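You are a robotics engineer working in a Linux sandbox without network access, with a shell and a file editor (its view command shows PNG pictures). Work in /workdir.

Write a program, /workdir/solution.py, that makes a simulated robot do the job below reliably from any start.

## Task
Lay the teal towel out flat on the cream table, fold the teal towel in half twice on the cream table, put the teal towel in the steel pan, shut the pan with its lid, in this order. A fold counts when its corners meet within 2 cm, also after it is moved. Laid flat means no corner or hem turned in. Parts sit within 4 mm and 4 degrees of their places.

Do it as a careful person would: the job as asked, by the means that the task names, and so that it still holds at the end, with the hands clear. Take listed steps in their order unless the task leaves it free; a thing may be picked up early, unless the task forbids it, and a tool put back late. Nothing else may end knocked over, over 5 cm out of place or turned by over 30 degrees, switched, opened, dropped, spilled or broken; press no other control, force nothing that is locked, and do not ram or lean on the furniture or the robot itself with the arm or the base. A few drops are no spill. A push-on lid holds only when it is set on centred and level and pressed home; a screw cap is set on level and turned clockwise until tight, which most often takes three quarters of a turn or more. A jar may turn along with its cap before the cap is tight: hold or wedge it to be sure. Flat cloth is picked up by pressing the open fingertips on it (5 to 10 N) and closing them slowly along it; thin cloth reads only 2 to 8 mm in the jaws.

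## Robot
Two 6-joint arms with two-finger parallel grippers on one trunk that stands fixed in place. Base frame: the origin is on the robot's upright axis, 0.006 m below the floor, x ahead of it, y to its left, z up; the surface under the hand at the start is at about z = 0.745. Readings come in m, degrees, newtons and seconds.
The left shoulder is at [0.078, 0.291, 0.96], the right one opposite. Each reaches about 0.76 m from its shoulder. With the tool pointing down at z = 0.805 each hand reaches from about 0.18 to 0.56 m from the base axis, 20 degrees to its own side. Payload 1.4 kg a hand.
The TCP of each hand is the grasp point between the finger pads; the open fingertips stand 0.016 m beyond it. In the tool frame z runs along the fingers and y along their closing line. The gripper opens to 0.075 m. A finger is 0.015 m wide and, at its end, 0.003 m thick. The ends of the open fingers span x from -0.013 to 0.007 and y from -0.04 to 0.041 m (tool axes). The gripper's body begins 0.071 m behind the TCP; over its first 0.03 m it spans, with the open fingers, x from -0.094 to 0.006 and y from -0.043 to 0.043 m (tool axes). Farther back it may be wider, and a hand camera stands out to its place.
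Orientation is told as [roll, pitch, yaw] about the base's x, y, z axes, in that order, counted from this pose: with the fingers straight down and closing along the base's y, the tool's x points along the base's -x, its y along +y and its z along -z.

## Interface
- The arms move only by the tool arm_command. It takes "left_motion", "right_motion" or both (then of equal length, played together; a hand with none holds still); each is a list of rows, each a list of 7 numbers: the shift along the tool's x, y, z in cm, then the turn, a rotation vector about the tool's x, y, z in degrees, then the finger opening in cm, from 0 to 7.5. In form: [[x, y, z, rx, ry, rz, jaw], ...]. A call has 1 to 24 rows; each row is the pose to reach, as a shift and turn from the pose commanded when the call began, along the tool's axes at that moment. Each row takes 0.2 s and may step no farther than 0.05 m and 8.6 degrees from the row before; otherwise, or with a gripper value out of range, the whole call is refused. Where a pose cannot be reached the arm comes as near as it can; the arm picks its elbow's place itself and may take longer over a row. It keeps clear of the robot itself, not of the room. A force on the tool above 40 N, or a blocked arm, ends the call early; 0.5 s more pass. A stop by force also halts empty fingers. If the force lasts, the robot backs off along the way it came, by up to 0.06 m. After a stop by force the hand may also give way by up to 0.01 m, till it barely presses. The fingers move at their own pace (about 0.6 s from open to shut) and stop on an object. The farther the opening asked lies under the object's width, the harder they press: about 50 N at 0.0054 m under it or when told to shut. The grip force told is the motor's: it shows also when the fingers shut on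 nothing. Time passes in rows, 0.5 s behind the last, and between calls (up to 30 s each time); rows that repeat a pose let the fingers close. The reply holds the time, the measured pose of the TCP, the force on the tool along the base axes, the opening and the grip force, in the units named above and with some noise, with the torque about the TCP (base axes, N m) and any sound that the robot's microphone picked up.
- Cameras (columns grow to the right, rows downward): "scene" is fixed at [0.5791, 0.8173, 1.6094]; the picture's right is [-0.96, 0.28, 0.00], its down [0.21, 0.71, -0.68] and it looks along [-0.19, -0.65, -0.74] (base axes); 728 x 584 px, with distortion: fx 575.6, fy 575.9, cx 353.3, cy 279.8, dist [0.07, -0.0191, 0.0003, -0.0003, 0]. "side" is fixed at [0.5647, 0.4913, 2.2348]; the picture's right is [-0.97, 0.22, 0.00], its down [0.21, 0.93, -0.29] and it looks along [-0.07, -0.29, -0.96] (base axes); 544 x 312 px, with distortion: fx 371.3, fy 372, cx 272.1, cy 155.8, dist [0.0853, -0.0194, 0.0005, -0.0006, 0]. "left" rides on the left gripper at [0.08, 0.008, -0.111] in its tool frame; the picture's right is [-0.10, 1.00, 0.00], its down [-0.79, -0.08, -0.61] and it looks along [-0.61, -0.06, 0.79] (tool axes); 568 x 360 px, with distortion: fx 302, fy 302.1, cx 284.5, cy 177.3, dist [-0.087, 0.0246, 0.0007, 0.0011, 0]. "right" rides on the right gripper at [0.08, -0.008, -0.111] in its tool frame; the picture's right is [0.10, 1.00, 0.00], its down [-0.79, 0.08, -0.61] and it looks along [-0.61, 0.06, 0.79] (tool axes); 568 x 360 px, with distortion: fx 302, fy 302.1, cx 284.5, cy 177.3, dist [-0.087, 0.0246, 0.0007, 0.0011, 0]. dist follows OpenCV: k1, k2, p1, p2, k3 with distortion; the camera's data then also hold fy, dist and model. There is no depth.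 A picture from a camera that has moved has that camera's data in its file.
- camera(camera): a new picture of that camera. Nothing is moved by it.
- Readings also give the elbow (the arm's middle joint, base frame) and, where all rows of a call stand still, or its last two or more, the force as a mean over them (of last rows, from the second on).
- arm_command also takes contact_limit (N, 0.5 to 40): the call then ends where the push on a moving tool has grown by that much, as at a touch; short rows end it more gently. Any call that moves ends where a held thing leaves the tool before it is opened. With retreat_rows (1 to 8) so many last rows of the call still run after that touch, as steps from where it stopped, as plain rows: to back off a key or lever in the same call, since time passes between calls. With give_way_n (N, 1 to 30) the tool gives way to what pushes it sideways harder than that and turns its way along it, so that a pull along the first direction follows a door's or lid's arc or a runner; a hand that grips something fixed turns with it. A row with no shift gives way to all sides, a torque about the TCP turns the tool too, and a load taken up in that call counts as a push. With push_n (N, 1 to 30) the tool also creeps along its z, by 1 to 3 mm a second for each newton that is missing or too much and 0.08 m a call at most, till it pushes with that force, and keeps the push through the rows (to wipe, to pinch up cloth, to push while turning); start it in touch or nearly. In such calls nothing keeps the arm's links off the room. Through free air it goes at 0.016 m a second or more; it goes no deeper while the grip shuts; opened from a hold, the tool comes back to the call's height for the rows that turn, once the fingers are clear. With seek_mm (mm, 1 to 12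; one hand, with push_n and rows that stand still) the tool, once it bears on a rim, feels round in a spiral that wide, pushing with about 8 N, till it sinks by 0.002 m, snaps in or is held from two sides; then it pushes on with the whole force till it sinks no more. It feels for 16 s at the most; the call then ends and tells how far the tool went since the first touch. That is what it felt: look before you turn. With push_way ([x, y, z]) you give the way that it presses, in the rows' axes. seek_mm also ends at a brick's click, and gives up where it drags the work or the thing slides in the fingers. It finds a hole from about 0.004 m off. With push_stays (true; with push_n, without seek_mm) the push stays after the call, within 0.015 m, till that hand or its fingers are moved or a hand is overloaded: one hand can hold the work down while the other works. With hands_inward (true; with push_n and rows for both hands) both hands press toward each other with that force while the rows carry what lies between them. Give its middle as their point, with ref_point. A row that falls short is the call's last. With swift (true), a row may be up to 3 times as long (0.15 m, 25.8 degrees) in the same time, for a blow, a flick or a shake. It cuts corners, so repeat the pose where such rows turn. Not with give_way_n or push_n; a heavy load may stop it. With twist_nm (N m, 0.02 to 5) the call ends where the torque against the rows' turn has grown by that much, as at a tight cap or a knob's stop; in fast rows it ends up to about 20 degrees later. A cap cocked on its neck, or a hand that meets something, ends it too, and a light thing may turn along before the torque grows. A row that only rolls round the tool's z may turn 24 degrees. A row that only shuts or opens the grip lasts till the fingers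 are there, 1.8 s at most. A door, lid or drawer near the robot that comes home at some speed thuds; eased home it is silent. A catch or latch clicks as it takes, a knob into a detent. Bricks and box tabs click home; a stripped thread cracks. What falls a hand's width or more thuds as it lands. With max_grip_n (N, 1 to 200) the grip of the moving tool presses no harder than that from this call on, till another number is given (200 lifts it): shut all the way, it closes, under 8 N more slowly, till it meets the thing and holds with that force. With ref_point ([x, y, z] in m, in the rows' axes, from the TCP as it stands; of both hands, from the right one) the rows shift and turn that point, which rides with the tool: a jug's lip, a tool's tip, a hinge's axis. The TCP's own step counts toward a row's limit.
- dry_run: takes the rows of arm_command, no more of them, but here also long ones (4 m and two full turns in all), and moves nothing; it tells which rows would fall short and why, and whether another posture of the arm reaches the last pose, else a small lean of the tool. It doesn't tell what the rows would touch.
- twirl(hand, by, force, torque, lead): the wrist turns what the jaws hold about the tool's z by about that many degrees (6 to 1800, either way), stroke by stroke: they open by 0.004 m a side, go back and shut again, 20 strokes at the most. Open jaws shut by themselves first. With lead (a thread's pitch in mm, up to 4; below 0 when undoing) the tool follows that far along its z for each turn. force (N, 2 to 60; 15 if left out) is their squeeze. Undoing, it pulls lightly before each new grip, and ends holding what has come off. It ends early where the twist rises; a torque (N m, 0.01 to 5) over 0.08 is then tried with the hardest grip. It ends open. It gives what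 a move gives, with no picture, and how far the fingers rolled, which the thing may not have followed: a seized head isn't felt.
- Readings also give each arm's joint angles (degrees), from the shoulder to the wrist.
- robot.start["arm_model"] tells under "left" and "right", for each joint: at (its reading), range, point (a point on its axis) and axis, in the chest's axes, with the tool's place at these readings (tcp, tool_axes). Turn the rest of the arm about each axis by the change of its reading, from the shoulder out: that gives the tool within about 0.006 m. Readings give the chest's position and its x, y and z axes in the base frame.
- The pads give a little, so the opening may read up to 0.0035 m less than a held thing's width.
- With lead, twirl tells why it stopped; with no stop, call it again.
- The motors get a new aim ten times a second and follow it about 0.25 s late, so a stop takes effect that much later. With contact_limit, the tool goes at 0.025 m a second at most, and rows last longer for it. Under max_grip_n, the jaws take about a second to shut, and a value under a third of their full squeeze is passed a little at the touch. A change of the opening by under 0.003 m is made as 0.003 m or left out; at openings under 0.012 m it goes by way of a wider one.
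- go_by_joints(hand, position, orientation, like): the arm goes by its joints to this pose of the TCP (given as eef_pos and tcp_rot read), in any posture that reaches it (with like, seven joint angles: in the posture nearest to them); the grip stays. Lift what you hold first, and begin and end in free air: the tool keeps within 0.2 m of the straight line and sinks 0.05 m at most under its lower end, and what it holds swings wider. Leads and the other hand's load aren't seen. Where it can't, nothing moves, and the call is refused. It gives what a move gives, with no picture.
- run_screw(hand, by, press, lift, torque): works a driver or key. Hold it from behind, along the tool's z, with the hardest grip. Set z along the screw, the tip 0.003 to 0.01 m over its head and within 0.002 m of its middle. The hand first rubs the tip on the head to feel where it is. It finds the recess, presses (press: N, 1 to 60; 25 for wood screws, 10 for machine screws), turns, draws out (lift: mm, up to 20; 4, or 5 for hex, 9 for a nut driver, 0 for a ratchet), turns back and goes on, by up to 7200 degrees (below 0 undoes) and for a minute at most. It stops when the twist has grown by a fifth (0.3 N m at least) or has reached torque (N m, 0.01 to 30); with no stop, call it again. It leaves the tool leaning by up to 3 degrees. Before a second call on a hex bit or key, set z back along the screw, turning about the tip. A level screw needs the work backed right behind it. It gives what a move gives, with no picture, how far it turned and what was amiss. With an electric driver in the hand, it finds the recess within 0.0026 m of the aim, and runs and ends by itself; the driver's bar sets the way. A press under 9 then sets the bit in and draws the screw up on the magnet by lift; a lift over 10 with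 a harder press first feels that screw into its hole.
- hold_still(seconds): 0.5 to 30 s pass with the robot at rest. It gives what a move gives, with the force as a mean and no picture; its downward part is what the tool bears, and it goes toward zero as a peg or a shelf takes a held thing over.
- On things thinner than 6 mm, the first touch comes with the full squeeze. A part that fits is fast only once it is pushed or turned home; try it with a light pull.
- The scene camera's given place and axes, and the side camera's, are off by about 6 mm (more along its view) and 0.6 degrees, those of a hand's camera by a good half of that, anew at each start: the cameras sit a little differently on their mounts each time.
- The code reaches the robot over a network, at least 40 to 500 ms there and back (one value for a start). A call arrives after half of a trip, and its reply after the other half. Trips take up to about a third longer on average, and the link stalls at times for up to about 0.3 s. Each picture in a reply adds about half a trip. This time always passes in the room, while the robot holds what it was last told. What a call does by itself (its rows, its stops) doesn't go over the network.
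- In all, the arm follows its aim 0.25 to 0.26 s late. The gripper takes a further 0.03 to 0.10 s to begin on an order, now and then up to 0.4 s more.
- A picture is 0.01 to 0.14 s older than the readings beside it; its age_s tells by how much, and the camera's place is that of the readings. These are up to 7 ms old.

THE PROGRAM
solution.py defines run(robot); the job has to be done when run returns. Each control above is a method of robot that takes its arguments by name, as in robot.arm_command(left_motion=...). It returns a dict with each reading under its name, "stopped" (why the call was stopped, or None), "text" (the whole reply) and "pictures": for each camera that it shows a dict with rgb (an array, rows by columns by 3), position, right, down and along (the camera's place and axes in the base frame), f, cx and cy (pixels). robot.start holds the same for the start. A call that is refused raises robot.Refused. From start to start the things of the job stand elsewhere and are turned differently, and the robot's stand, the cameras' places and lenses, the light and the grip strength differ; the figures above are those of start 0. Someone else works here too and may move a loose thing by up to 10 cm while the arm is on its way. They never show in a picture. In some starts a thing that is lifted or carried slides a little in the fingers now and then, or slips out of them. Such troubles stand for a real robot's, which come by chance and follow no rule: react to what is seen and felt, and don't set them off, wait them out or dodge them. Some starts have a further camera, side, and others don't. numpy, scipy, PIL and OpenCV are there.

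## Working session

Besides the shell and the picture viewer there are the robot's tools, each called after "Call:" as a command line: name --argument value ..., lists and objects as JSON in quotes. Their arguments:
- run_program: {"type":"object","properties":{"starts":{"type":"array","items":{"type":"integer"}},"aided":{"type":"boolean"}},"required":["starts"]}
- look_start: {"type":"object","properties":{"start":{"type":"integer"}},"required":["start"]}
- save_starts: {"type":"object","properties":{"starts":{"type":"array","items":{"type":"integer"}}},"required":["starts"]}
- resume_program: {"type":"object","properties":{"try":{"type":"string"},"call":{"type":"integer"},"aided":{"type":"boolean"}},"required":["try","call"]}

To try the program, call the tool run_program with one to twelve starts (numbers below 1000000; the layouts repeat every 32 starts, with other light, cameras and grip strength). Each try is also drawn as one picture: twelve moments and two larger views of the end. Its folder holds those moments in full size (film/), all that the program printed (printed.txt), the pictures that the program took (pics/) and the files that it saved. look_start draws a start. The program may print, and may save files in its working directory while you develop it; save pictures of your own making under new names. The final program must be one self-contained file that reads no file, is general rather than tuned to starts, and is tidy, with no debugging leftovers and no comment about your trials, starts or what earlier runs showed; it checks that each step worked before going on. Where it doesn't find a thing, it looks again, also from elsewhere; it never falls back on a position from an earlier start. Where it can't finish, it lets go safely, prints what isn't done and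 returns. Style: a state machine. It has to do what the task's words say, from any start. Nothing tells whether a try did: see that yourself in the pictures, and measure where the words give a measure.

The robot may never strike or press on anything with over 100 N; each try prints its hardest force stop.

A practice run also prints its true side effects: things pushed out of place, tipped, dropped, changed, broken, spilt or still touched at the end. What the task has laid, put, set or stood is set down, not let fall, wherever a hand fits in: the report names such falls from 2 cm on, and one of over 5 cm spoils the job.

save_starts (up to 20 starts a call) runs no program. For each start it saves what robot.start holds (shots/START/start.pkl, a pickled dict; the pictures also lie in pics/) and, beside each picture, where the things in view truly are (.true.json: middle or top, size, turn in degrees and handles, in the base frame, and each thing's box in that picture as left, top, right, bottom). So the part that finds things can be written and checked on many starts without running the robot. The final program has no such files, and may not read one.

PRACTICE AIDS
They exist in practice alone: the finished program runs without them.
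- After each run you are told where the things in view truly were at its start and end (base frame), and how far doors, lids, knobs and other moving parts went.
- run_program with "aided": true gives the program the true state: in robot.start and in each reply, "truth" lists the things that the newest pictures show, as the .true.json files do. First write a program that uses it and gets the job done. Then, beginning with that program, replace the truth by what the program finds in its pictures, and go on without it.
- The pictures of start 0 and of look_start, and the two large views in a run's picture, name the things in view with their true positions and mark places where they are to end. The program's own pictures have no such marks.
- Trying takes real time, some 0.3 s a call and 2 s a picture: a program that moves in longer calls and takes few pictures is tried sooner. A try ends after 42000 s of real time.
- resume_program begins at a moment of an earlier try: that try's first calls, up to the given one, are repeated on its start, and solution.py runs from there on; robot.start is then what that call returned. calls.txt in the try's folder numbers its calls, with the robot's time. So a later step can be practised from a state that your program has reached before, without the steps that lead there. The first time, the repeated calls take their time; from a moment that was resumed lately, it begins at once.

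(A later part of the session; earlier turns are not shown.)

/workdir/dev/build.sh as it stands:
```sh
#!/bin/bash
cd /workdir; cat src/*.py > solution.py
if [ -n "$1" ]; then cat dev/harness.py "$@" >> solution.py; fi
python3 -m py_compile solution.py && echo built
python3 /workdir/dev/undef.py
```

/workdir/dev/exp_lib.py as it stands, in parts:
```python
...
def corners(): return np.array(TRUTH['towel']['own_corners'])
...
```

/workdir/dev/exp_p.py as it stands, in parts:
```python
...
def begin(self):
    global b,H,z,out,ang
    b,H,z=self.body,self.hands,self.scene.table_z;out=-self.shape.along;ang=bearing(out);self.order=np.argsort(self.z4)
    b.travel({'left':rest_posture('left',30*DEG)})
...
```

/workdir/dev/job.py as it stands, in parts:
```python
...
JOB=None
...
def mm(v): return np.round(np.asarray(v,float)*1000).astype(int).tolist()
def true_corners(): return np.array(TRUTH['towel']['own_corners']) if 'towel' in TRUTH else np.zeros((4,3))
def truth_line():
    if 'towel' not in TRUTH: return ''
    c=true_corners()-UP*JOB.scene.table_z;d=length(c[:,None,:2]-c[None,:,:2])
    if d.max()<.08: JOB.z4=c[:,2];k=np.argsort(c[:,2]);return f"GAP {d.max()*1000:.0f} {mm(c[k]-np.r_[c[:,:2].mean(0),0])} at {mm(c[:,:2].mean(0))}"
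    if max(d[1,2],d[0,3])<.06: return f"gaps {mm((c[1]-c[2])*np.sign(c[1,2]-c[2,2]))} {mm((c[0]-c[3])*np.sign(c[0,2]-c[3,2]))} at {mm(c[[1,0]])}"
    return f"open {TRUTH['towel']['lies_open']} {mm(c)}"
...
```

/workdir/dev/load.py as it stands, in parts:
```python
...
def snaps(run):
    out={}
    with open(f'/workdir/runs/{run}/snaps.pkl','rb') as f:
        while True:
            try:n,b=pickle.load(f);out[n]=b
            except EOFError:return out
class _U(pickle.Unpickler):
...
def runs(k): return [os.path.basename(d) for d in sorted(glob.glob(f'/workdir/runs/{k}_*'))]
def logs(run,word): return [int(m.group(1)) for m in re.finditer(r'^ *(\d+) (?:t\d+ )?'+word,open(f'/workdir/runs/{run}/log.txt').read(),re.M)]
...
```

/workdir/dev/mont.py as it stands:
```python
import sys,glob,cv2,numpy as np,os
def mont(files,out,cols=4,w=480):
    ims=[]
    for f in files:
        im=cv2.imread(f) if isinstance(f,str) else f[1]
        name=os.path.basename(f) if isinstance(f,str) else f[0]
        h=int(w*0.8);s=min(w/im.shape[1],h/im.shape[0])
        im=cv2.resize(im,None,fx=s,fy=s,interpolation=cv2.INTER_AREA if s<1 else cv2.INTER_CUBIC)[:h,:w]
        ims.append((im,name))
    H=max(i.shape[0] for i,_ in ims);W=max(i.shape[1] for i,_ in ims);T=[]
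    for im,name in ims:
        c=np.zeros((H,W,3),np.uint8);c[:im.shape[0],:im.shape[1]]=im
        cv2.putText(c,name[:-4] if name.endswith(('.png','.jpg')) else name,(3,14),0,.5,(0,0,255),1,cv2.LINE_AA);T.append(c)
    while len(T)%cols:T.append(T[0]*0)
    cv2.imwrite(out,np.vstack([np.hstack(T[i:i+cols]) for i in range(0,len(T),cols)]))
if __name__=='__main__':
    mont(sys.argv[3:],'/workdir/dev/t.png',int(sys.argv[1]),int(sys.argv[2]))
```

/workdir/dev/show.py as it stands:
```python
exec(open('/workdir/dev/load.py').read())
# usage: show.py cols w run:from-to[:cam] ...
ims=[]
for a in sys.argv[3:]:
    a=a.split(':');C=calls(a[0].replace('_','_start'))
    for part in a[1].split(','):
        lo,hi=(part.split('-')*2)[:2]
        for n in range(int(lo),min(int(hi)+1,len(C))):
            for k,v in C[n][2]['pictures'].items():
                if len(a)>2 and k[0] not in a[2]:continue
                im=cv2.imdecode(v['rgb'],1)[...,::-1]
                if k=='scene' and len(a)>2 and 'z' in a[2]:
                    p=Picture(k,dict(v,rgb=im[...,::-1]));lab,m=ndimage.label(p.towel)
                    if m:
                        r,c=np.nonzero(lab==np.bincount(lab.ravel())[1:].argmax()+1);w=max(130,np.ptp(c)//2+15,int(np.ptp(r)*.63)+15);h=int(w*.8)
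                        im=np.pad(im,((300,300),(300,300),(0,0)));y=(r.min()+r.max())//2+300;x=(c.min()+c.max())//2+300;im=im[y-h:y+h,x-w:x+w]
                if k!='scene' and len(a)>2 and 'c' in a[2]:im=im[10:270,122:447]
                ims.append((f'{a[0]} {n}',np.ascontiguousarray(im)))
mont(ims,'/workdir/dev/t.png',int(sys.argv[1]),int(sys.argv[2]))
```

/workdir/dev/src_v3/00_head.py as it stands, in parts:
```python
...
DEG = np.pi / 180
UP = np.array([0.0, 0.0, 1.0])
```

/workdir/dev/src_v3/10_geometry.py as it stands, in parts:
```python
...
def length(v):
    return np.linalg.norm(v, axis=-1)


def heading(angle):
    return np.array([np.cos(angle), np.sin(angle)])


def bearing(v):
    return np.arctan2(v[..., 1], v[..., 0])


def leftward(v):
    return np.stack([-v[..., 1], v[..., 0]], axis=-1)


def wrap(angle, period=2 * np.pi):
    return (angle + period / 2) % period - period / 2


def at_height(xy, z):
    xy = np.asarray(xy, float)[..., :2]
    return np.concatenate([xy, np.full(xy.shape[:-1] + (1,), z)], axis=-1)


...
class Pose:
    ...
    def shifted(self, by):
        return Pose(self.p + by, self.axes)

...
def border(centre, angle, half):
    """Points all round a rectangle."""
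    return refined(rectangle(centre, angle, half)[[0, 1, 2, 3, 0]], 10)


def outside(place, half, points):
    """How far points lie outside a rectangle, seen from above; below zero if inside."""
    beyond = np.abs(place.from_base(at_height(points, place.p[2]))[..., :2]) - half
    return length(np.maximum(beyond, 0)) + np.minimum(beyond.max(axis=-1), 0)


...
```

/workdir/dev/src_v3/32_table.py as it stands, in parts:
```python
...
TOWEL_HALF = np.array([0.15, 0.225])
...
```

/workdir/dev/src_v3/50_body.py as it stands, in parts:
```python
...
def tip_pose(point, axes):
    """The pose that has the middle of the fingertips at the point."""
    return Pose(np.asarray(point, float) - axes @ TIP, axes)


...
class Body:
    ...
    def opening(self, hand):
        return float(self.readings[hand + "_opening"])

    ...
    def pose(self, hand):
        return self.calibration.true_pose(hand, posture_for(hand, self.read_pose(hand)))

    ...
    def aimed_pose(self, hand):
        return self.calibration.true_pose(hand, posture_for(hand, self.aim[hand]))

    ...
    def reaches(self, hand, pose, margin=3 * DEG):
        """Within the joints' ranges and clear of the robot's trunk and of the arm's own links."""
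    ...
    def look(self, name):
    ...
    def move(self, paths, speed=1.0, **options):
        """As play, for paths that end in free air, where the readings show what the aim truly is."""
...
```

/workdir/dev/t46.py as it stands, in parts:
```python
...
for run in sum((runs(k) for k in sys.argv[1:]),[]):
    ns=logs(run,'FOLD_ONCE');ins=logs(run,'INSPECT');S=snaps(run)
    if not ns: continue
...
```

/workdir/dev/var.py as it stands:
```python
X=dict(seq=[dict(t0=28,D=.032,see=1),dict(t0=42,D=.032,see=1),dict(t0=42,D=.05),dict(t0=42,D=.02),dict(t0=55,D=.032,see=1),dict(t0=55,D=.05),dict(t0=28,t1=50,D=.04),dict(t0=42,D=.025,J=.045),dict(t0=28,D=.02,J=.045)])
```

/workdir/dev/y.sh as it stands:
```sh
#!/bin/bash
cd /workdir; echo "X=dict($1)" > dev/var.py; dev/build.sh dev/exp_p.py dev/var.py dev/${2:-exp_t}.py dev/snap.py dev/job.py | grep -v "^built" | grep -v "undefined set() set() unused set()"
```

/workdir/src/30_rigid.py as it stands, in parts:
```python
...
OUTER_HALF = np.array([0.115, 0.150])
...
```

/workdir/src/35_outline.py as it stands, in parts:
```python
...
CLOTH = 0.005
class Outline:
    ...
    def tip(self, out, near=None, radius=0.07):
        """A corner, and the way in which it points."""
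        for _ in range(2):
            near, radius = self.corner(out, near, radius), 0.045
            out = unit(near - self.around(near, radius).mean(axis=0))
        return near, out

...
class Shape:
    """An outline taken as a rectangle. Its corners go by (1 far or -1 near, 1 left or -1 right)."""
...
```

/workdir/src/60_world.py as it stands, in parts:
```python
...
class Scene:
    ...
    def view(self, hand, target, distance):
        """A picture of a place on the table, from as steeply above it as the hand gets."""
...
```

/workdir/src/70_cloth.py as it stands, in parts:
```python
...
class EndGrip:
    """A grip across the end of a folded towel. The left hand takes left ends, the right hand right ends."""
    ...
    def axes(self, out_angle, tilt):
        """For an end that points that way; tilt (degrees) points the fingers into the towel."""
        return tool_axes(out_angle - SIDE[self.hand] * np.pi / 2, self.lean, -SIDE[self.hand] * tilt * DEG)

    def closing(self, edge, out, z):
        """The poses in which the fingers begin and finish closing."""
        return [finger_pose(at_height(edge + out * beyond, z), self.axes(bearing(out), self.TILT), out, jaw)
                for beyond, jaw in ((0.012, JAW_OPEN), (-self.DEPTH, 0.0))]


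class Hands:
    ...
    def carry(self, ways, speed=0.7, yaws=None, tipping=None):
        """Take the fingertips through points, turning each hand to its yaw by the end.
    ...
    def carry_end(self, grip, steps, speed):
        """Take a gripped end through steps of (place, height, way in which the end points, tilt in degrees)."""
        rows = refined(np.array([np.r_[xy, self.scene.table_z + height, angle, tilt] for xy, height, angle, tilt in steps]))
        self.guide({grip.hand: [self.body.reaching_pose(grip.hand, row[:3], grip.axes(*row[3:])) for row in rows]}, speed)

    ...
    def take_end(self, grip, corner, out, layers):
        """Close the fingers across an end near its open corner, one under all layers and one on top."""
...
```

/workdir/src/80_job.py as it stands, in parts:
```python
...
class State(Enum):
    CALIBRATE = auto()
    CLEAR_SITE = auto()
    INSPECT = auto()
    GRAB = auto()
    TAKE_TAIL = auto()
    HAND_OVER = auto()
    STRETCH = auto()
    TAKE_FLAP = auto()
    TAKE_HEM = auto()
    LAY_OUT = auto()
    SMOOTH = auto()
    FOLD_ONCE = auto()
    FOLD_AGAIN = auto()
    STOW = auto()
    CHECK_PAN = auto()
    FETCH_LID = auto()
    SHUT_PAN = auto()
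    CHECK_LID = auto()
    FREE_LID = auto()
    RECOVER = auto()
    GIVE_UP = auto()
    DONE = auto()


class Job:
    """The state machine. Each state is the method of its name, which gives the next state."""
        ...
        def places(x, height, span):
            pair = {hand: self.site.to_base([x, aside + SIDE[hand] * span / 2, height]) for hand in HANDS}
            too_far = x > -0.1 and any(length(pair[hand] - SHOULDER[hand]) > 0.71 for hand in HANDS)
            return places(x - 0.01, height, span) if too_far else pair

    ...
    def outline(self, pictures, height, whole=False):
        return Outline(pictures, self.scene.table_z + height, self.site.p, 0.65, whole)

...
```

```bash
cd /workdir; cat src/50_body.py src/32_table.py; cat dev/exp_p.py; cat dev/t45.py; cat dev/t44.py; cat dev/ed.py
```

```text
# ---------------------------------------------------------------- moving the arms

class StepFailed(Exception):
    """A step didn't work; the state machine looks again and retries."""


# The joints after the swing, for an arm that is drawn in and looks ahead.
WATCHING = np.array([-35, 115, 62, 0, 0]) * DEG


def tool_axes(yaw, lean=0.0, tilt=0.0):
    """Fingers down and closing across the heading yaw; lean points them ahead, tilt to the left."""
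    return turn(UP * yaw) @ turn([tilt, 0.0, 0.0]) @ turn([0.0, -lean, 0.0]) @ TOOL_DOWN


def rest_posture(hand, swing):
    """The arm drawn in, its hand high, swung outward by that angle."""
    return np.array([SIDE[hand] * swing, -8 * DEG, 102 * DEG, 80 * DEG, 0.0, 0.0])


def tip_pose(point, axes):
    """The pose that has the middle of the fingertips at the point."""
    return Pose(np.asarray(point, float) - axes @ TIP, axes)


def arms_gap(postures):
    return ball_gap(*(arm_balls(hand, postures[hand]) for hand in HANDS))


class Body:
    """The robot's controls, in true poses: the calibration is applied both ways."""

    ROW_SHIFT, ROW_TURN, ROWS_A_CALL = 0.047, 8.2 * DEG, 24
    LAG_SHIFT, LAG_TURN = 0.004, 0.6 * DEG
    EMPTY = 0.0012

    def __init__(self, robot):
        self.robot = robot
        self.readings = robot.start
        self.aim = {hand: self.read_pose(hand) for hand in HANDS}
        self.jaw = {hand: min(self.opening(hand), JAW_OPEN) for hand in HANDS}
        self.rest_joints = {hand: list(robot.start[hand + "_joint angles"]) for hand in HANDS}
        self.lenses = {name: Picture(name, robot.start["pictures"][name]) for name in HANDS + ("scene",)}
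        self.calibration = Calibration({hand: self.aim[hand].inverse() @ self.lenses[hand].told for hand in HANDS})

    def read_pose(self, hand):
        spin = Rotation.from_euler("xyz", self.readings[hand + "_tcp_rot"], degrees=True).as_matrix()
        return Pose(np.array(self.readings[hand + "_eef_pos"], float), spin @ TOOL_DOWN)

    def opening(self, hand):
        return float(self.readings[hand + "_opening"])

    def holds(self, hand):
        return self.jaw[hand] < self.EMPTY < self.opening(hand)

    def pose(self, hand):
        return self.calibration.true_pose(hand, posture_for(hand, self.read_pose(hand)))

    def tip(self, hand):
        return self.pose(hand).to_base(TIP)

    def yaw(self, hand):
        """The yaw that the hand would have if it were stood upright."""
        axes = self.aimed_pose(hand).axes
        lean = np.cross(axes[:, 2], -UP)
        return bearing(-turn(unit(lean) * np.arccos(np.clip(-axes[2, 2], -1, 1))) @ axes[:, 0])

    def posture(self, hand):
        return posture_for(hand, self.pose(hand))

    def aimed_pose(self, hand):
        return self.calibration.true_pose(hand, posture_for(hand, self.aim[hand]))

    def aimed_posture(self, hand):
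        return posture_for(hand, self.aimed_pose(hand))

    def reaches(self, hand, pose, margin=3 * DEG):
        """Within the joints' ranges and clear of the robot's trunk and of the arm's own links."""
        posture = self.calibration.read_posture(hand, pose)
        if slack(posture) < margin:
            return False
        balls = arm_balls(hand, posture + self.calibration.joint_errors[hand])
        own, upper = balls[:len(HAND_BALLS)], balls[len(HAND_BALLS):len(HAND_BALLS) + 6]
        return min(box_gap(own[:, :3], own[:, 3], DECK), box_gap(balls[:, :3], balls[:, 3], MAST),
                   ball_gap(own, upper)) > 0.012

    def has_room(self, hand, pose):
        """Clear of the other arm, unless that one is free to make way."""
        other = OTHER[hand]
        return not self.holds(other) or arms_gap({hand: posture_for(hand, pose), other: self.aimed_posture(other)}) > 0.02

    def reaching_pose(self, hand, point, axes):
        """The fingertips at the point, the hand tipped away from its shoulder no more than it needs to get there."""
        hinge = unit(np.cross(point - SHOULDER[hand], UP))
        for angle in sorted(np.arange(-39, 106, 3) * DEG, key=abs):
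            pose = tip_pose(point, turn(angle * hinge) @ axes)
            if self.reaches(hand, pose):
                return pose
        raise StepFailed("a place is out of reach")

    def as_read(self, hand, pose):
        """What to ask of the robot for a true pose."""
        posture = self.calibration.read_posture(hand, pose)
        if slack(np.r_[posture[:5], 0.0]) < 0:
            posture = self.calibration.read_posture(hand, self.reaching_pose(hand, pose.to_base(TIP), pose.axes))
        return forward(hand, np.clip(posture, POSTURE_LOW, POSTURE_HIGH))[0]

    def look(self, name):
        picture = Picture(name, self.robot.camera(camera=name)["pictures"][name])
        if name in HANDS:
            picture.posture = posture_for(name, picture.told @ self.calibration.mounts[name].inverse())
        picture.camera = self.calibration.camera(picture)
        for hand in HANDS:
            if hand != name:
                picture.hide_balls(arm_balls(hand, self.posture(hand)))
            picture.hide_fingers(self.pose(hand), self.opening(hand))
        for box in (DECK, MAST):
            picture.hide_hull(box_corners(box, 12))
        return picture

    def move(self, paths, speed=1.0, **options):
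        """As play, for paths that end in free air, where the readings show what the aim truly is."""
        done = self.play(paths, speed, **options)
        for hand in paths:
            read, aim = self.read_pose(hand), self.aim[hand]
            shift, twist = aim.p - read.p, turn_vector(read.axes.T @ aim.axes)
            self.aim[hand] = Pose(read.p + unit(shift) * min(length(shift), self.LAG_SHIFT),
                                  read.axes @ turn(unit(twist) * min(length(twist), self.LAG_TURN)))
        return done

    def play(self, paths, speed=1.0, **options):
        """Go through lists of (pose, jaw) for each hand; None keeps either. False if stopped on the way."""
        rows = {hand: [(self.aim[hand], self.jaw[hand])] for hand in paths}
        for leg in zip(*paths.values()):
            ends, count = {}, 1
            for hand, (pose, jaw) in zip(paths, leg):
                start, start_jaw = rows[hand][-1]
                end = start if pose is None else self.as_read(hand, pose)
                ends[hand] = (start, end, start_jaw, start_jaw if jaw is None else jaw)
                count = max(count, int(np.ceil(length(end.p - start.p) / (self.ROW_SHIFT * speed))),
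                            int(np.ceil(length(turn_vector(start.axes.T @ end.axes)) / (self.ROW_TURN * speed ** 0.5))))
            for hand, (start, end, start_jaw, end_jaw) in ends.items():
                rows[hand] += [(start.towards(end, share), start_jaw + share * (end_jaw - start_jaw))
                               for share in np.arange(1, count + 1) / count]
        total = len(next(iter(rows.values())))
        return all(self.send({hand: rows[hand][first:first + self.ROWS_A_CALL] for hand in rows}, options)
                   for first in range(1, total, self.ROWS_A_CALL))

    def send(self, rows, options):
        motions = {}
        for hand in rows:
            back = self.aim[hand].inverse()
            motions[hand + "_motion"] = [
                np.r_[100 * (back @ pose).p, turn_vector((back @ pose).axes) / DEG, np.clip(100 * jaw, 0, 7.5)].tolist()
                for pose, jaw in rows[hand]]
        try:
            self.readings = self.robot.arm_command(**motions, **options)
        except self.robot.Refused as refusal:
            raise StepFailed(f"a move was refused: {refusal}") from refusal
        stopped = self.readings["stopped"] or "out of reach" in self.readings["text"]
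        for hand in rows:
            if stopped:
                self.take_up_aim(hand, [(self.aim[hand], self.jaw[hand])] + rows[hand])
            else:
                self.aim[hand], self.jaw[hand] = rows[hand][-1]
        return not stopped

    def take_up_aim(self, hand, rows):
        """After a stop the aim lies on the rows' line, as far along as the tool got."""
        read = self.read_pose(hand)
        passed = [(a.towards(b, share), jaw) for (a, _), (b, jaw) in zip(rows, rows[1:]) for share in np.linspace(0, 1, 21)]
        pose, self.jaw[hand] = min(
            passed, key=lambda row: length(row[0].p - read.p) + 0.05 * np.linalg.norm(row[0].axes - read.axes))
        self.aim[hand] = read if "measured" in self.readings["text"] or length(pose.p - read.p) > 0.008 else pose

    def sink(self, hand, pose, jaw, heights=(0.03, 0.018, 0.008, 0.0), **options):
        """Come down to a pose step by step, each step making up for what the last one missed sideways."""
        offset = np.zeros(3)
        for index, height in enumerate(heights):
            if not self.play({hand: [(pose.shifted(offset + UP * height), jaw)]}, 0.25 if index else 0.7, **options):
                raise StepFailed("a hand was held up on its way down")
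            offset = np.clip(offset + 0.8 * at_height(pose.p - self.pose(hand).p, 0.0), -0.012, 0.012)

    def wait(self, seconds):
        self.readings = self.robot.hold_still(seconds=seconds)

    def route(self, goals):
        """Postures on the way to these, joint by joint; None if the robot would be in its own way."""
        now = {hand: self.aimed_posture(hand) for hand in HANDS}
        count = max(1, int(np.ceil(max(np.abs(goals[hand] - now[hand]).max() for hand in goals) / (14 * DEG))))
        steps = [{hand: now[hand] + share * (goals[hand] - now[hand]) for hand in goals}
                 for share in np.arange(1, count + 1) / count]
        return steps if all(arms_gap({**now, **step}) > min(0.01, arms_gap(now) - 0.002) for step in steps) else None

    def travel(self, goals, jaw=None, speed=1.0):
        """Go through free air to a posture for each hand, and make sure of getting there."""
        steps = self.route(goals)
        if steps is None:
            for hand in itertools.filterfalse(self.holds, HANDS):
                self.follow(self.route({hand: rest_posture(hand, 10 * DEG)}) or [], None, speed)
            steps = self.route(goals)
        if steps is None or not self.follow(steps, jaw, speed):
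            raise StepFailed("an arm was held up on its way")
        for _ in range(3):
            astray = [hand for hand in goals if length(self.pose(hand).p - forward(hand, goals[hand])[0].p) > 0.012]
            if not astray:
                return
            self.follow([{hand: goals[hand] for hand in astray}], jaw, speed)
        raise StepFailed("a hand didn't reach its place")

    def go_to(self, hand, pose, jaw=None):
        self.travel({hand: posture_for(hand, self.reaching_pose(hand, pose.to_base(TIP), pose.axes))}, jaw)

    def draw_in(self, hand):
        """Bring an empty hand to rest, if need be by the robot's own way."""
        posture = rest_posture(hand, 15 * DEG)
        try:
            self.travel({hand: posture}, JAW_OPEN)
        except StepFailed:
            pose = forward(hand, posture)[0]
            with suppress(self.robot.Refused):
                self.readings = self.robot.go_by_joints(
                    hand=hand, position=pose.p.tolist(), like=self.rest_joints[hand],
                    orientation=Rotation.from_matrix(pose.axes @ TOOL_DOWN).as_euler("xyz", degrees=True).tolist())
                self.aim[hand] = self.read_pose(hand)

    def follow(self, steps, jaw, speed):
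        paths = {}
        for hand in steps[0] if steps else ():
            floor = min(self.aimed_pose(hand).p[2], forward(hand, steps[-1][hand])[0].p[2])
            poses = [forward(hand, step[hand])[0] for step in steps]
            paths[hand] = [(pose.shifted(UP * max(0.0, floor - pose.p[2])), jaw) for pose in poses]
        return not paths or self.move(paths, speed)


# ---------------------------------------------------------------- finding the table and a place to work

TOWEL_HALF = np.array([0.15, 0.225])


def table_votes(picture, points, places):
    """For each point: 1 if the picture shows the table's colour there, -1 if another, 0 if it can't tell."""
    covered = cv2.dilate(picture.hidden | picture.towel, disc(4))
    pixels = picture.project(points)
    for name, place in places.items():
        corners = place.to_base(np.vstack([box_corners(box) for box in SOLIDS[name]]))
        if picture.camera.from_base(corners)[:, 2].min() > 0.05:
            cv2.fillConvexPoly(covered, cv2.convexHull(picture.project(corners).astype(np.int32)), 1)
    seen = sample(covered, pixels, 1.0) == 0
    beside = seen & (np.min([outside(place, OUTER_HALF, points) for place in places.values()], axis=0) < 0.06)
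    if beside.sum() < 20:
        return np.zeros(seen.shape)
    colour = np.log(sample(picture.smooth, pixels) + 4)
    colour -= np.median(colour[beside], axis=0)
    return seen * np.where((colour.mean(axis=-1) > -0.7) & (np.ptp(colour, axis=-1) < 0.12), 1.0, -1.0)


def find_table(pictures, places):
    """The rectangle that covers most of the table's colour; far off, where a wall may look alike, it counts little."""
    z = places["lid"].p[2]
    grid = plan_grid((0.4, 0), 0, 1.0, 0.0125)
    votes = np.clip(sum(table_votes(picture, at_height(grid, z), places) for picture in pictures), -2, 2)
    votes[(votes < 0) & np.all(np.abs(grid) < DECK[1, :2] + 0.03, axis=-1)] = 0
    middle = (places["lid"].p + places["pan"].p) / 2
    behind = (grid - middle[:2]) @ leftward(unit(places["pan"].p - middle)) > 0.1
    cells, weights = grid[votes != 0], (votes * np.where(behind & (votes > 0), 0.02, 1))[votes != 0]
    cell, best = 0.005, (-np.inf, None)
    for angle in bearing(places["lid"].p - middle) + np.arange(-140, -40) * DEG:
        frame = level_pose(middle, z, angle)
        counts, steps, _ = np.histogram2d(*frame.from_base(at_height(cells, z))[:, :2].T,
                                          np.arange(-1.2, 1.2, cell), weights=weights)
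        _, top, _, (column, row) = cv2.minMaxLoc(cv2.blur(counts, (2 * TABLE_HALF[::-1] / cell).round().astype(int).tolist()))
        if top > best[0]:
            best = (top, level_pose(frame.to_base([steps[row], steps[column], 0]), z, angle))
    return best[1]


def choose_site(table, pan):
    """Where to spread the towel (x across it, y along it): in easy reach, clear of the pan, with room for the lid."""
    centres = plan_grid((0.45, 0.05), 0, 0.3, 0.01)[:, 24:42].reshape(-1, 2)
    best = (np.inf, None)
    for yaw in np.arange(-40, 41, 5) * DEG:
        rim = centres[:, None] + np.vstack([border((0, 0), yaw, TOWEL_HALF), border((0, 0), yaw, TOWEL_HALF / 2)[::4]])
        to_pan, to_edge = outside(pan, OUTER_HALF, rim).min(axis=1), -outside(table, TABLE_HALF, rim).max(axis=1)
        to_lid = TABLE_HALF[1] - 2 * OUTER_HALF[0] - table.from_base(at_height(rim, 0))[..., 1].max(axis=1)
        lacks = [(10, 0.03 - to_pan), (1, 0.06 - to_pan), (10, 0.015 - to_edge), (2, 0.04 - to_edge),
                 (4, 0.03 - to_lid), (0.7, 0.08 - to_lid), (5, 0.265 - rim[..., 0].min(axis=1)),
                 (0.3, centres[:, 0] - 0.42), (0.3, np.abs(centres[:, 1] - 0.02))]
        for hand in HANDS:
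            hem = centres + SIDE[hand] * TOWEL_HALF[1] * leftward(heading(yaw))
            lacks.append((2, length(hem - SHOULDER[hand][:2]) - 0.43))
        cost = sum(weight * np.maximum(lack, 0) for weight, lack in lacks) + 0.2 * abs(yaw)
        if cost.min() < best[0]:
            best = (cost.min(), level_pose(centres[cost.argmin()], table.p[2], yaw))
    return best[1]
def tr(tag,out,org):
    b=JOB.body;z=JOB.scene.table_z;c=(true_corners()-UP*z)[JOB.order];p=b.pose('right');f=p.to_base(TIP)+p.axes[:,1]*np.sign(p.axes[:2,1]@out)*b.opening('right')/2-UP*z
    g=lambda v:'%3d,%3d,%3d'%tuple(mm([(v[:2]-org)@leftward(out),-(v[:2]-org)@out,v[2]]))
    print(f"~{ROBOT.n:3d} {tag:8s} o{b.opening('right')*1000:4.1f} F {g(f)} |",' '.join(g(v) for v in c),'G',mm(length(c[:,None,:2]-c[:,:2]).max()))
def begin(self):
    global b,H,z,out,ang
    b,H,z=self.body,self.hands,self.scene.table_z;out=-self.shape.along;ang=bearing(out);self.order=np.argsort(self.z4)
    b.travel({'left':rest_posture('left',30*DEG)})
def find_edge(self,fc,corner):
    g=EndGrip('right',0,fc);inward=-leftward(out)
    o=H.hover('right',tip_pose(at_height(corner+inward*fc,z),g.axes(ang,0)),.02)
    corner=o.corner(out-inward,corner);return g,corner,o.edge(out,corner+inward*fc)
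def FP(g,edge,inside,h,tilt,jaw): return finger_pose(at_height(edge-out*inside,z+h),g.axes(ang,tilt),out,jaw),jaw
def touch(g,edge,inside,tilt,jaw,force):
    p,_=FP(g,edge,inside,0,tilt,jaw);push={'push_n':force,'push_way':(-p.axes[2]).tolist(),'max_grip_n':40}
    b.go_to('right',p.shifted(UP*.04),jaw);b.sink('right',p,jaw,(.025,.016,.008,0.));b.play({'right':[(None,jaw)]*4},**push);return push
MAX_T=2500;STOP_AT=('recover','fetch_lid','inspect')
exec(open('/workdir/dev/load.py').read())
O=pickle.load(open('/workdir/dev/corners.pkl','rb'))
def pic(o):
    p=Picture('right',dict(o['raw'],rgb=cv2.imdecode(o['raw']['rgb'],1)));p.camera=Pose(*o['cam']);p.hidden=np.unpackbits(o['hidden']).reshape(p.hidden.shape);return p
def crop(o,r=.05,mark=True):
    p=pic(o);c=o['T'][:,:2].mean(0)+[-.02,.02];g=at_height(plan_grid(c,0,r,.0005),o['z']+.02)[::-1,::-1]
    im=sample(p.rgb,p.project(g));t=sample(p.towel,p.project(g))>.5
    return np.clip(im*170/np.percentile(im[t][:,1],80),0,255).astype(np.uint8)
if 't45' in sys.argv[0]:
    S=[o for o in O if eval(sys.argv[1])][::int(sys.argv[2])][:24]
    mont([(f"{o['run'][2:].replace('start','')} {o['n']} e{o['el']:.0f} a{o['az']:.0f}",crop(o)) for o in S],'/workdir/dev/t.png',8,200)
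exec(open('/workdir/dev/load.py').read())
# collect pictures of twice folded corners with truth
out=[]
for run in runs('066')+runs('054'):
    L=open(f'/workdir/runs/{run}/log.txt').read();ns=logs(run,'STOW')
    if not ns: continue
    job,R=job_at(run,ns[0]);b=job.body;z=job.scene.table_z;T=None;rd=None
    for n,(name,kw,r) in enumerate(R.c):
        for x in r.get('truth') or []:
            if 'towel' in x['name']:T=np.array(x['own_corners'])
        if 'right_opening' in r: rd=r
        if name=='camera' and kw['camera']=='right' and T is not None and n>200 and rd['right_opening']>.07 and length(T[:,None,:2]-T[:,:2]).max()<.06 and T[:,2].max()<z+.05:
            p=picture_at(R,b,n);T=T[np.argsort(T[:,2])];d=p.camera.p-T.mean(0)
            out.append(dict(run=run,n=n,T=T,z=z,raw=r['pictures']['right'],cam=(p.camera.p,p.camera.axes),hidden=np.packbits(p.hidden>0),fresh=min(abs(n-k) for k in ns)<6,yaw=job.site.yaw,dist=length(d),el=np.arcsin(unit(d)[2])/DEG,az=bearing(d)/DEG))
pickle.dump(out,open('/workdir/dev/corners.pkl','wb'))
print(len(out));print([(o['n'],round(o['dist'],2),round(o['el']),round(o['az'])) for o in out[:30]])
import glob
def F(k): return glob.glob(f'/workdir/src/{k}_*.py')[0] if isinstance(k,int) or k=='00' else '/workdir/'+k
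def sub(f,a,b,n=1):
    f=F(f);s=open(f).read();assert a in s,(f,a);open(f,'w').write(s.replace(a,b,n))
def put(f,head,new):
    """replace the def/class that starts with head by new"""
    f=F(f);L=open(f).read().split('\n');k=[i for i,l in enumerate(L) if l.lstrip().startswith(head)];assert len(k)==1,(head,k);i=k[0];ind=len(L[i])-len(L[i].lstrip());j=i+1
    while j<len(L) and (not L[j].strip() or len(L[j])-len(L[j].lstrip())>ind): j+=1
    while not L[j-1].strip(): j-=1
    open(f,'w').write('\n'.join(L[:i]+new.strip('\n').split('\n')+L[j:]) if new else '\n'.join(L[:i-1]+L[j:]))
def add(f,new): open(F(f),'a').write(new)
```

```bash
cd /workdir; cat > dev/exp_h.py <<'E'
def tw(tag,u):
    b=JOB.body;z=JOB.scene.table_z;b.look('right');c=(true_corners()-UP*z)[JOB.order];org=b.tip('right')-UP*z
    g=lambda v:'%3d,%3d,%3d'%tuple(mm([(v-org)[:2]@leftward(u),-(v-org)[:2]@u,v[2]-org[2]]))
    print(f"~{ROBOT.n:3d} {tag:6s} o{b.opening('right')*1000:4.1f} z{org[2]*1000:3.0f} |",' '.join(g(v) for v in c),'G',mm(length(c[:,None,:2]-c[:,:2]).max()))
def _stow(self):
    begin(self);u=out;corner=self.shape.corners[1,-1];centre=self.site.p[:2]+[-.045,0];a=self.site.yaw-np.pi/2;w=heading(a)
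    for x in X.get('seq',[{}]):
        Y=dict(X,**x);ang=bearing(u);g=EndGrip('right',0,Y['fc']);EndGrip.TILT=T=Y['tilt'];EndGrip.DEPTH=Y['depth']
        tw('before',u);H.take_end(g,corner,u,4);tw('up',u);s=b.tip('right')[:2];d=heading(a+20*DEG);aa=a+Y.get('psi',17)*DEG;E=Y.get('E',20)
        steps=[(centre+d*k,h,aa,t) for k,h,t in ((-.05,.32,0),(-.135,.235,0),(-.08,.175,0),(.025,.09,E/2),(.085,Y.get('h',.03),E))]
        H.carry_end(g,[(s,.025,ang,T),(s-.02*u,.12,ang,.7*T),(s-.02*u,.3,ang,12),steps[0]],.5);tw('hang',w)
        H.carry_end(g,steps,.5);tw('down',w);pose=b.aimed_pose('right');v=heading(aa)
        b.move({'right':[(pose.shifted(at_height(k*v,up)),.04) for k,up in ((0,0),(.012,0),(.024,.012),(.03,.06))]},.25)
        H.carry({'right':[b.tip('right')+UP*.04]})
        S=Shape(self.outline([self.scene.view('right',centre,.36)],2*CLOTH,True),a+np.pi/2);print('~ w',mm(S.widths),'l',mm(S.lengths),'yaw',round((S.yaw-a)/DEG-90),'off',mm(S.centre-centre),truth_line())
        u=-S.along;corner=S.corners[1,-1]
    return State.INSPECT
Job.stow=_stow
E
cp dev/snap_11.py dev/snap.py; dev/y.sh 'fc=.026,tilt=45,depth=.034,seq=[{},{},{}]' exp_h
```

```text
undefined set() set() unused {'touch', 'find_edge', 'tr'}
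```

Call:
resume_program --try "046_start11" --call 391 --aided true

```text
start 11: the program ran to its end; ended at 789 s after 64 calls; force stops 0; side effects: none; picture: runs/072_start11/film.png
truly, at the start (base frame, m): teal towel middle [0.391, -0.135, 0.771], its own corners [[0.479, -0.072, 0.756], [0.402, -0.22, 0.753], [0.45, -0.175, 0.793], [0.278, -0.04, 0.753]], 26% lying open; cream table top [0.468, -0.143, 0.75], turned -99.0 degrees; steel pan top [0.409, -0.467, 0.754], turned 40.0 degrees; steel pan middle [0.409, -0.467, 0.78], turned 40.0 degrees; clear pan lid middle [0.476, 0.196, 0.77], turned -138.0 degrees
truly, at the end (base frame, m): teal towel middle [0.389, -0.026, 0.764], its own corners [[0.554, -0.027, 0.753], [0.434, -0.106, 0.787], [0.439, -0.117, 0.781], [0.501, -0.13, 0.753]], 35% lying open; cream table top [0.468, -0.143, 0.75], turned -99.0 degrees; steel pan top [0.409, -0.467, 0.754], turned 40.0 degrees; steel pan middle [0.409, -0.467, 0.78], turned 40.0 degrees; clear pan lid middle [0.372, 0.362, 0.77], turned -94.0 degrees
```

```bash
cd /workdir; cat dev/p.sh; dev/p.sh r
```

```text
#!/bin/bash
cd /workdir; r=$(ls runs | tail -1); grep -v "^real" runs/$r/log.txt | tail -n ${2:-40} | cut -c1-170; python3 dev/show.py 8 220 ${r/start/}:1-200:${1:-rc}
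1 t688 STOW 
~  3 before o75.0 z148 | -10, -1,-146   3,  2,-143   2, -1,-138  -5, 11,-130 G 14
~ 14 up     o 7.3 z 20 |   7,-11,-15  26, -8, -1  26,-12,  8  18, -9,  8 G 19
~ 16 hang   o 6.5 z311 |  83, -5,-228  19,  1, 12  15,  1, 21   7,  2, 15 G 76
~ 18 down   o 6.5 z 34 |   7,175,-32  26,  5,  5  26,  5, 15  16,  5, 13 G 171
~ w [145, 97] l [223, 232] yaw 16 off [-21, -6] open 0.25 [[416, 74, 2], [430, -113, 13], [438, -123, 7], [438, -117, 2]]
~ 23 before o74.6 z206 |  82, 83,-205  51,-106,-205  49,-112,-200  44,-100,-194 G 198
~ 35 up     o 6.3 z 22 |  58,159,-20  28, -7, -6  30, -9,  6  25, -7, 10 G 170
~ 37 hang   o 6.3 z317 |  75, 25,-210  22, -3,  6  18,  1, 19  13,  4, 17 G 65
~ 39 down   o 6.3 z 31 |  18,166,-17  27,  1, -6  28,  4, 11  22,  7, 11 G 165
~ w [145, 102] l [222, 235] yaw 20 off [-19, 2] open 0.26 [[423, 69, 13], [433, -103, 13], [438, -115, 7], [435, -108, 2]]
~ 44 before o74.7 z206 |  94, 69,-193  46,-102,-204  46,-109,-199  45,-96,-193 G 185
~ 56 up     o 6.0 z 22 |  74,139, -8  24,-11, -7  29,-10,  7  28, -8, 10 G 158
~ 58 hang   o 5.0 z316 | 199,-56,-314 144,-167,-314  17,  1, 20  15,  5, 18 G 215
~ 60 down   o 4.9 z 33 | 148, 73,-31  93,-31,-31  27,  5, 12  25,  9, 11 G 139
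~ w [150, 123] l [210, 235] yaw 27 off [31, -12] open 0.35 [[554, -27, 2], [434, -106, 36], [439, -117, 30], [501, -130, 2]]
64 stop at inspect
```

View /workdir/dev/t.png

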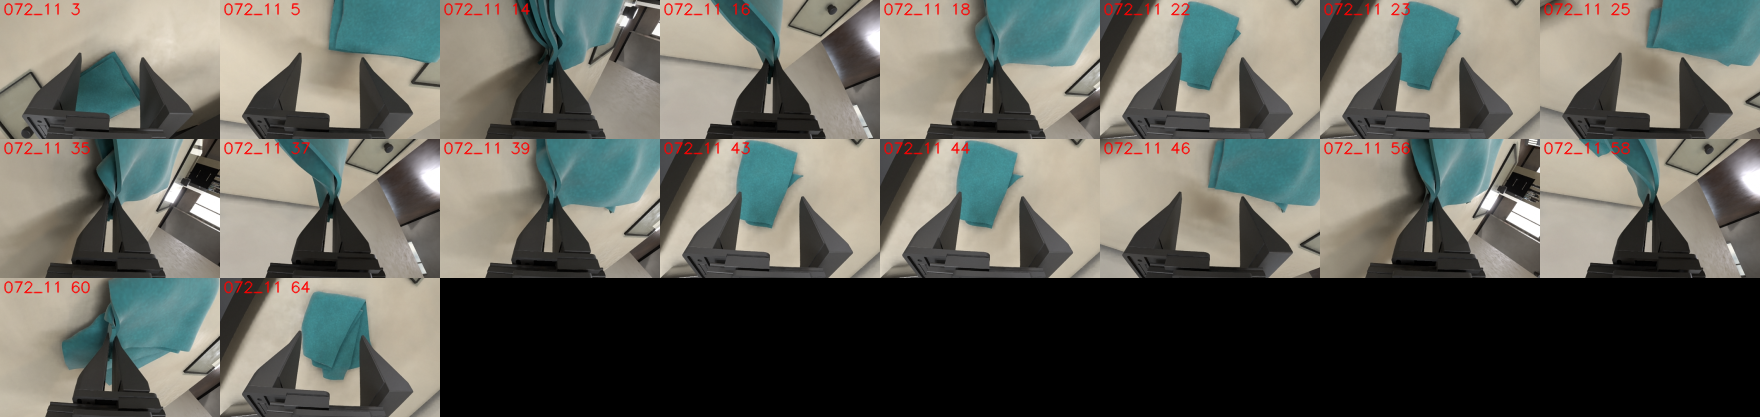

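```bash
cd /workdir; grep -n "def plan_parking" -A32 src/75_lid.py; cat dev/load.py; ls runs | sed 's/_start/ /' | awk '{a[$1]=a[$1]" "$2} END{for(k in a) if(split(a[k],x," ")>4) print k,a[k]}' | sort | tail -8
```

```text
49:    def plan_parking(self, site, towel):
50-        """A move that takes the lid away from the site; None if it is as well placed as it can be."""
51-        scene, lid = self.scene, self.scene.places["lid"]
52-        centre, size, angle = cv2.minAreaRect((1000 * towel.cells).astype(np.float32))
53-        heap = (level_pose(np.array(centre) / 1000, 0, angle * DEG), np.array(size) / 2000)
54-
55-        def costs(centres, twist):
56-            rim = centres[:, None] + border((0, 0), lid.yaw + twist, OUTER_HALF)
57-            to_site, to_edge = outside(site, TOWEL_HALF, rim).min(axis=1), -outside(scene.table, TABLE_HALF, rim).max(axis=1)
58-            lacks = [(4, 0.025 - to_site), (1, 0.11 - to_site), (1.5, 0.015 - to_edge), (10, -0.04 - to_edge),
59-                     (0.05, length(centres - lid.p[:2])), (0.3, length(centres - SHOULDER["left"][:2]) - 0.43)]
60-            free = np.minimum(outside(*heap, rim), outside(scene.places["pan"], OUTER_HALF, rim)).min(axis=1) > 0.01
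61-            return sum(weight * np.maximum(lack, 0) for weight, lack in lacks) + 0.02 * abs(twist), free
62-
63-        grid = plan_grid(SHOULDER["left"], 0, 0.64, 0.015).reshape(-1, 2)
64-        grid = grid[(length(grid - SHOULDER["left"][:2]) < 0.62) & (outside(scene.table, TABLE_HALF, grid) < -0.07)]
65-        options = []
66-        for twist in np.arange(-90, 90, 7.5) * DEG:
67-            cost, free = costs(grid, twist)
68-            options += [(value, *point, twist) for value, point in zip(cost[free], grid[free])]
69-        as_it_is, here = costs(lid.p[None, :2], 0.0)[0][0], self.grips(lid)
70-        for cost, x, y, twist in sorted(options)[:160:4]:
71-            if cost > as_it_is - 0.035:
72-                break
73-            goal = level_pose((x, y), scene.table_z, lid.yaw + twist)
74-            move = self.plan(lid, goal, here, self.grips(goal))
75-            if move:
76-                return move
77-        return None
78-
79-    def seat(self):
80-        """Where the lid is when it shuts the pan."""
81-        return self.scene.places["pan"].shifted(UP * (FRAMES["pan"].height - self.LIP_HEIGHT))
import glob,pickle,json,sys,time
sys.path.insert(0,'/workdir/dev')
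from mont import mont
for f in sorted(glob.glob('/workdir/src/*.py')): exec(compile(open(f).read(),f,'exec'))
np.set_printoptions(precision=3,suppress=True,linewidth=200)
SHOTS=sorted(int(f.split('/')[-1]) for f in glob.glob('/workdir/shots/*'))
def shot(s):
    d=pickle.load(open(f'/workdir/shots/{s}/start.pkl','rb'))
    t=json.load(open(f'/workdir/shots/{s}/pics/000_scene.true.json'))['things']
    return d,{x['name'].split()[-1]:x for x in t}
def rpose(d,h): return Pose(np.array(d[h+'_eef_pos']),Rotation.from_euler('xyz',d[h+'_tcp_rot'],degrees=True).as_matrix()@TOOL_DOWN)
def calls(run):
    out=[]
    with open(f'/workdir/runs/{run}/calls.pkl','rb') as f:
        while True:
            try: out.append(pickle.load(f))
            except EOFError: return out
def decode(r):
    r=dict(r);r['pictures']={k:dict(v,rgb=cv2.imdecode(v['rgb'],1)) for k,v in r['pictures'].items()};return r
class Replay:
    class Refused(Exception):pass
    def __init__(s,run):
        s.c=calls(run);s.n=0;s.truth={};s.start=s.get(0)
    def get(s,n):
        r=decode(s.c[n][2])
        for x in r.get('truth') or []: s.truth[x['name'].split()[-1]]=x
        return r
    def __getattr__(s,name):
        def call(**kw):
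            s.n+=1;assert s.c[s.n][0]==name,(s.n,name);return s.get(s.n)
        return call
def picture_at(R,b,n):
    k=n
    while 'left_eef_pos' not in R.c[k][2]:k-=1
    b.readings=R.c[k][2];R.n=n-1;p=b.look(R.c[n][1]['camera']);p.n=n;p.readings=b.readings;return p
import io,zlib,os,re
def snaps(run):
    out={}
    with open(f'/workdir/runs/{run}/snaps.pkl','rb') as f:
        while True:
            try:n,b=pickle.load(f);out[n]=b
            except EOFError:return out
class _U(pickle.Unpickler):
    def persistent_load(s,k): return s.R if k=='ROBOT' else globals()[k]
def job_at(run,n,R=None):
    S=snaps(run);k=max(x for x in S if x<=n);u=_U(io.BytesIO(zlib.decompress(S[k])));u.R=R or Replay(run);u.R.n=k;return u.load(),u.R
def runs(k): return [os.path.basename(d) for d in sorted(glob.glob(f'/workdir/runs/{k}_*'))]
def logs(run,word): return [int(m.group(1)) for m in re.finditer(r'^ *(\d+) (?:t\d+ )?'+word,open(f'/workdir/runs/{run}/log.txt').read(),re.M)]
def pics(R,b,lo,hi): return [picture_at(R,b,n) for n in range(lo,hi+1) if R.c[n][0]=='camera']
dbg=dbg_lid=dbg_shape=dbg_end=lambda *a:None
005  1 14 22 25 26 9
035  0 13 20 23 27 5
036  0 10 12 13 17 20 23 24 27 31 5 7
039  0 10 12 13 17 20 23 24 27 31 5 7
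046  11 15 19 2 20 21 25 28 29 3 4 9
054  0 1 12 13 14 2 20 21 3 6 7 8
066  0 1 16 17 18 2 22 24 26 3 6 7
```

```bash
cd /workdir; cat > dev/t50.py <<'E'
exec(open('/workdir/dev/load.py').read())
# one job per layout, at its last known state
import copy
J={}
for k in ('039','046','054','066'):
    for run in runs(k):
        s=int(run.split('start')[1])
        try:
            S=snaps(run);ns=logs(run,'FOLD_ONCE') or logs(run,'TAKE_TAIL');n=ns[0]
            u=_U(io.BytesIO(zlib.decompress(S[n])));u.R=None;j=u.load();J[s]=(run,n)
        except Exception as e: print(run,repr(e)[:60])
pickle.dump(J,open('/workdir/dev/jobs.pkl','wb'))
def job(s):
    run,n=J[s];u=_U(io.BytesIO(zlib.decompress(snaps(run)[n])));u.R=None;return u.load()
for s in sorted(J):
    j=job(s);site=j.site;g=lambda n:outside(site,TOWEL_HALF,border(j.scene.places[n].p,j.scene.places[n].yaw,OUTER_HALF)).min()
    print(s,J[s][0][:3],(site.p[:2]*1000).round(),round(site.yaw/DEG),'lid',round(g('lid')*1000),'pan',round(g('pan')*1000),(j.scene.places['pan'].p[:2]*1000).round(),round(wrap(j.scene.places['pan'].yaw,np.pi)/DEG))
E
python3 dev/t50.py
```

```text
0 066 [420. 170.] 0 lid 78 pan 38 [ 510. -256.] -63
1 066 [420. 140.] 0 lid 65 pan 35 [ 432. -304.] 24
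2 066 [420. 150.] 0 lid 57 pan 53 [ 317. -287.] 4
3 066 [420. 160.] 0 lid 46 pan 38 [ 466. -232.] 84
4 046 [420. 130.] 0 lid 34 pan 31 [ 420. -312.] 28
5 039 [420.  30.] 0 lid 54 pan 51 [ 370. -375.] -85
6 066 [420.  90.] 0 lid 123 pan 60 [ 523. -362.] 14
7 066 [420.   0.] 0 lid 36 pan 63 [ 416. -470.] -21
8 054 [420. 130.] 0 lid 32 pan 50 [ 530. -296.] 1
9 046 [ 420. -200.] 0 lid 50 pan 90 [  81. -589.] -65
10 039 [460. 100.] -5 lid 117 pan 58 [ 454. -373.] -48
11 046 [420. -20.] 0 lid 34 pan 38 [ 409. -472.] 40
12 054 [420. 110.] 0 lid 59 pan 37 [ 500. -321.] -63
13 054 [420. -90.] 0 lid 71 pan 59 [ 393. -519.] -77
14 054 [470. 100.] 0 lid 67 pan 31 [ 671. -332.] 59
15 046 [420.  70.] 0 lid 41 pan 33 [ 446. -359.] -62
16 066 [420.  60.] 0 lid 97 pan 60 [ 382. -342.] 89
17 066 [420. 120.] 0 lid 84 pan 66 [ 421. -359.] -44
18 066 [ 420. -100.] 0 lid 66 pan 63 [ 406. -543.] -73
19 046 [450. 110.] 0 lid 103 pan 53 [ 543. -322.] 73
20 054 [420. 190.] 0 lid 27 pan 36 [ 567. -221.] 1
21 054 [450.  70.] 0 lid 111 pan 58 [ 545. -380.] -62
22 066 [430.  70.] 0 lid 47 pan 34 [ 554. -377.] -31
23 039 [420.  20.] 0 lid 107 pan 90 [ 369. -418.] -87
24 066 [420.   0.] 0 lid 58 pan 59 [ 538. -412.] 85
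25 046 [420. 340.] 0 lid 105 pan 3 [469. -53.] 67
26 066 [420.  20.] 0 lid 96 pan 103 [ 499. -486.] -57
27 039 [470.  70.] -5 lid 114 pan 65 [ 425. -379.] 1
28 046 [420.  20.] 0 lid 77 pan 88 [ 463. -464.] 12
29 046 [440. 150.] 5 lid 64 pan 42 [ 574. -265.] 13
31 039 [420.  70.] 0 lid 65 pan 52 [ 438. -388.] -22
```

```bash
cd /workdir; cat > dev/t51.py <<'E'
exec(open('/workdir/dev/load.py').read())
J=pickle.load(open('/workdir/dev/jobs.pkl','rb'))
def job(s):
    run,n=J[s];u=_U(io.BytesIO(zlib.decompress(snaps(run)[n])));u.R=None;return u.load()
if 't51' in sys.argv[0]:
  j=job(24);b=j.body;z=j.scene.table_z
  ok=lambda h,p:all(b.reaches(h,p.shifted(UP*r)) for r in (-.015,.04))
  for yaw in (0,-15,-30,-45):
    out=heading((yaw+90)*DEG)
    for x in (.30,.36,.42):
        s=''
        for y in np.arange(-.2,.41,.05):
            p=np.array([x,y])
            T=max([t for t in (20,30,40,50) for l in (0,8,-8) if ok('left',tip_pose(at_height(p,z+.024),EndGrip('left',l*DEG,0).axes(bearing(out),-t)))],default=0)
            r=any(all(ok('right',q) for q in EndGrip('right',l*DEG,0).closing(p+.02*heading(yaw*DEG),-out,z)) for l in (0,8,-8,15))
            l=any(all(ok('left',q) for q in EndGrip('left',l*DEG,0).closing(p+.26*out,out,z)) for l in (0,8,-8,15))
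            s+=f"{T:3d}{'R' if r else '-'}{'L' if l else '-'}"
        print(yaw,x,s)
E
python3 dev/t51.py; grep -n "DECK\s*=" -A2 src/*.py
```

```text
0 0.3   0RL  0RL  0RL  0RL 20RL 30RL 40RL 50RL 50RL 50RL 50-L 50-L 50-L
0 0.36   0RL  0RL  0RL  0RL 20RL 30RL 40RL 50RL 50RL 50-L 50-L 50-L 50--
0 0.42   0RL  0RL  0RL  0RL  0RL 20RL 30RL 40RL 50-L 50-L 50-L 50-- 50--
-15 0.3   0RL  0RL  0RL 20RL 20RL 30RL 40RL 50RL 50RL 50RL 50-L 50-L 50--
-15 0.36   0RL  0RL  0RL  0RL 30RL 40RL 50RL 50RL 50RL 50-L 50-L 50-- 50--
-15 0.42   0RL  0RL  0RL  0RL 20RL 30RL 50RL 50RL 50RL 50-L 50-- 50-- 50--
-30 0.3   0RL  0RL  0RL 20RL 20RL 30RL 30RL 30RL 30RL 30RL 30-L 30-- 30--
-30 0.36   0RL  0RL  0RL 20RL 40RL 50RL 50RL 50RL 50RL 50-- 50-- 50-- 50--
-30 0.42   0R-  0R-  0RL  0RL 30RL 50RL 50R- 50R- 50R- 50-- 50-- 50-- 50--
-45 0.3   0RL  0RL  0RL 20RL 20RL 20RL 20RL 20RL 20RL 20R- 20R- 20-- 20--
-45 0.36   0R-  0R-  0R- 50R- 50R- 50R- 50R- 50R- 50R- 50R- 50-- 50-- 50--
-45 0.42   0R-  0R-  0R- 30R- 50R- 50R- 50R- 50R- 50R- 50-- 50-- 50-- 50--
src/10_geometry.py:131:DECK = np.array([[-0.08, -0.452, 0.80], [0.162, 0.452, 0.88]])
src/10_geometry.py-132-MAST = np.array([[-0.03, -0.03, 0.88], [0.03, 0.03, 1.45]])
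src/10_geometry.py-133-
```

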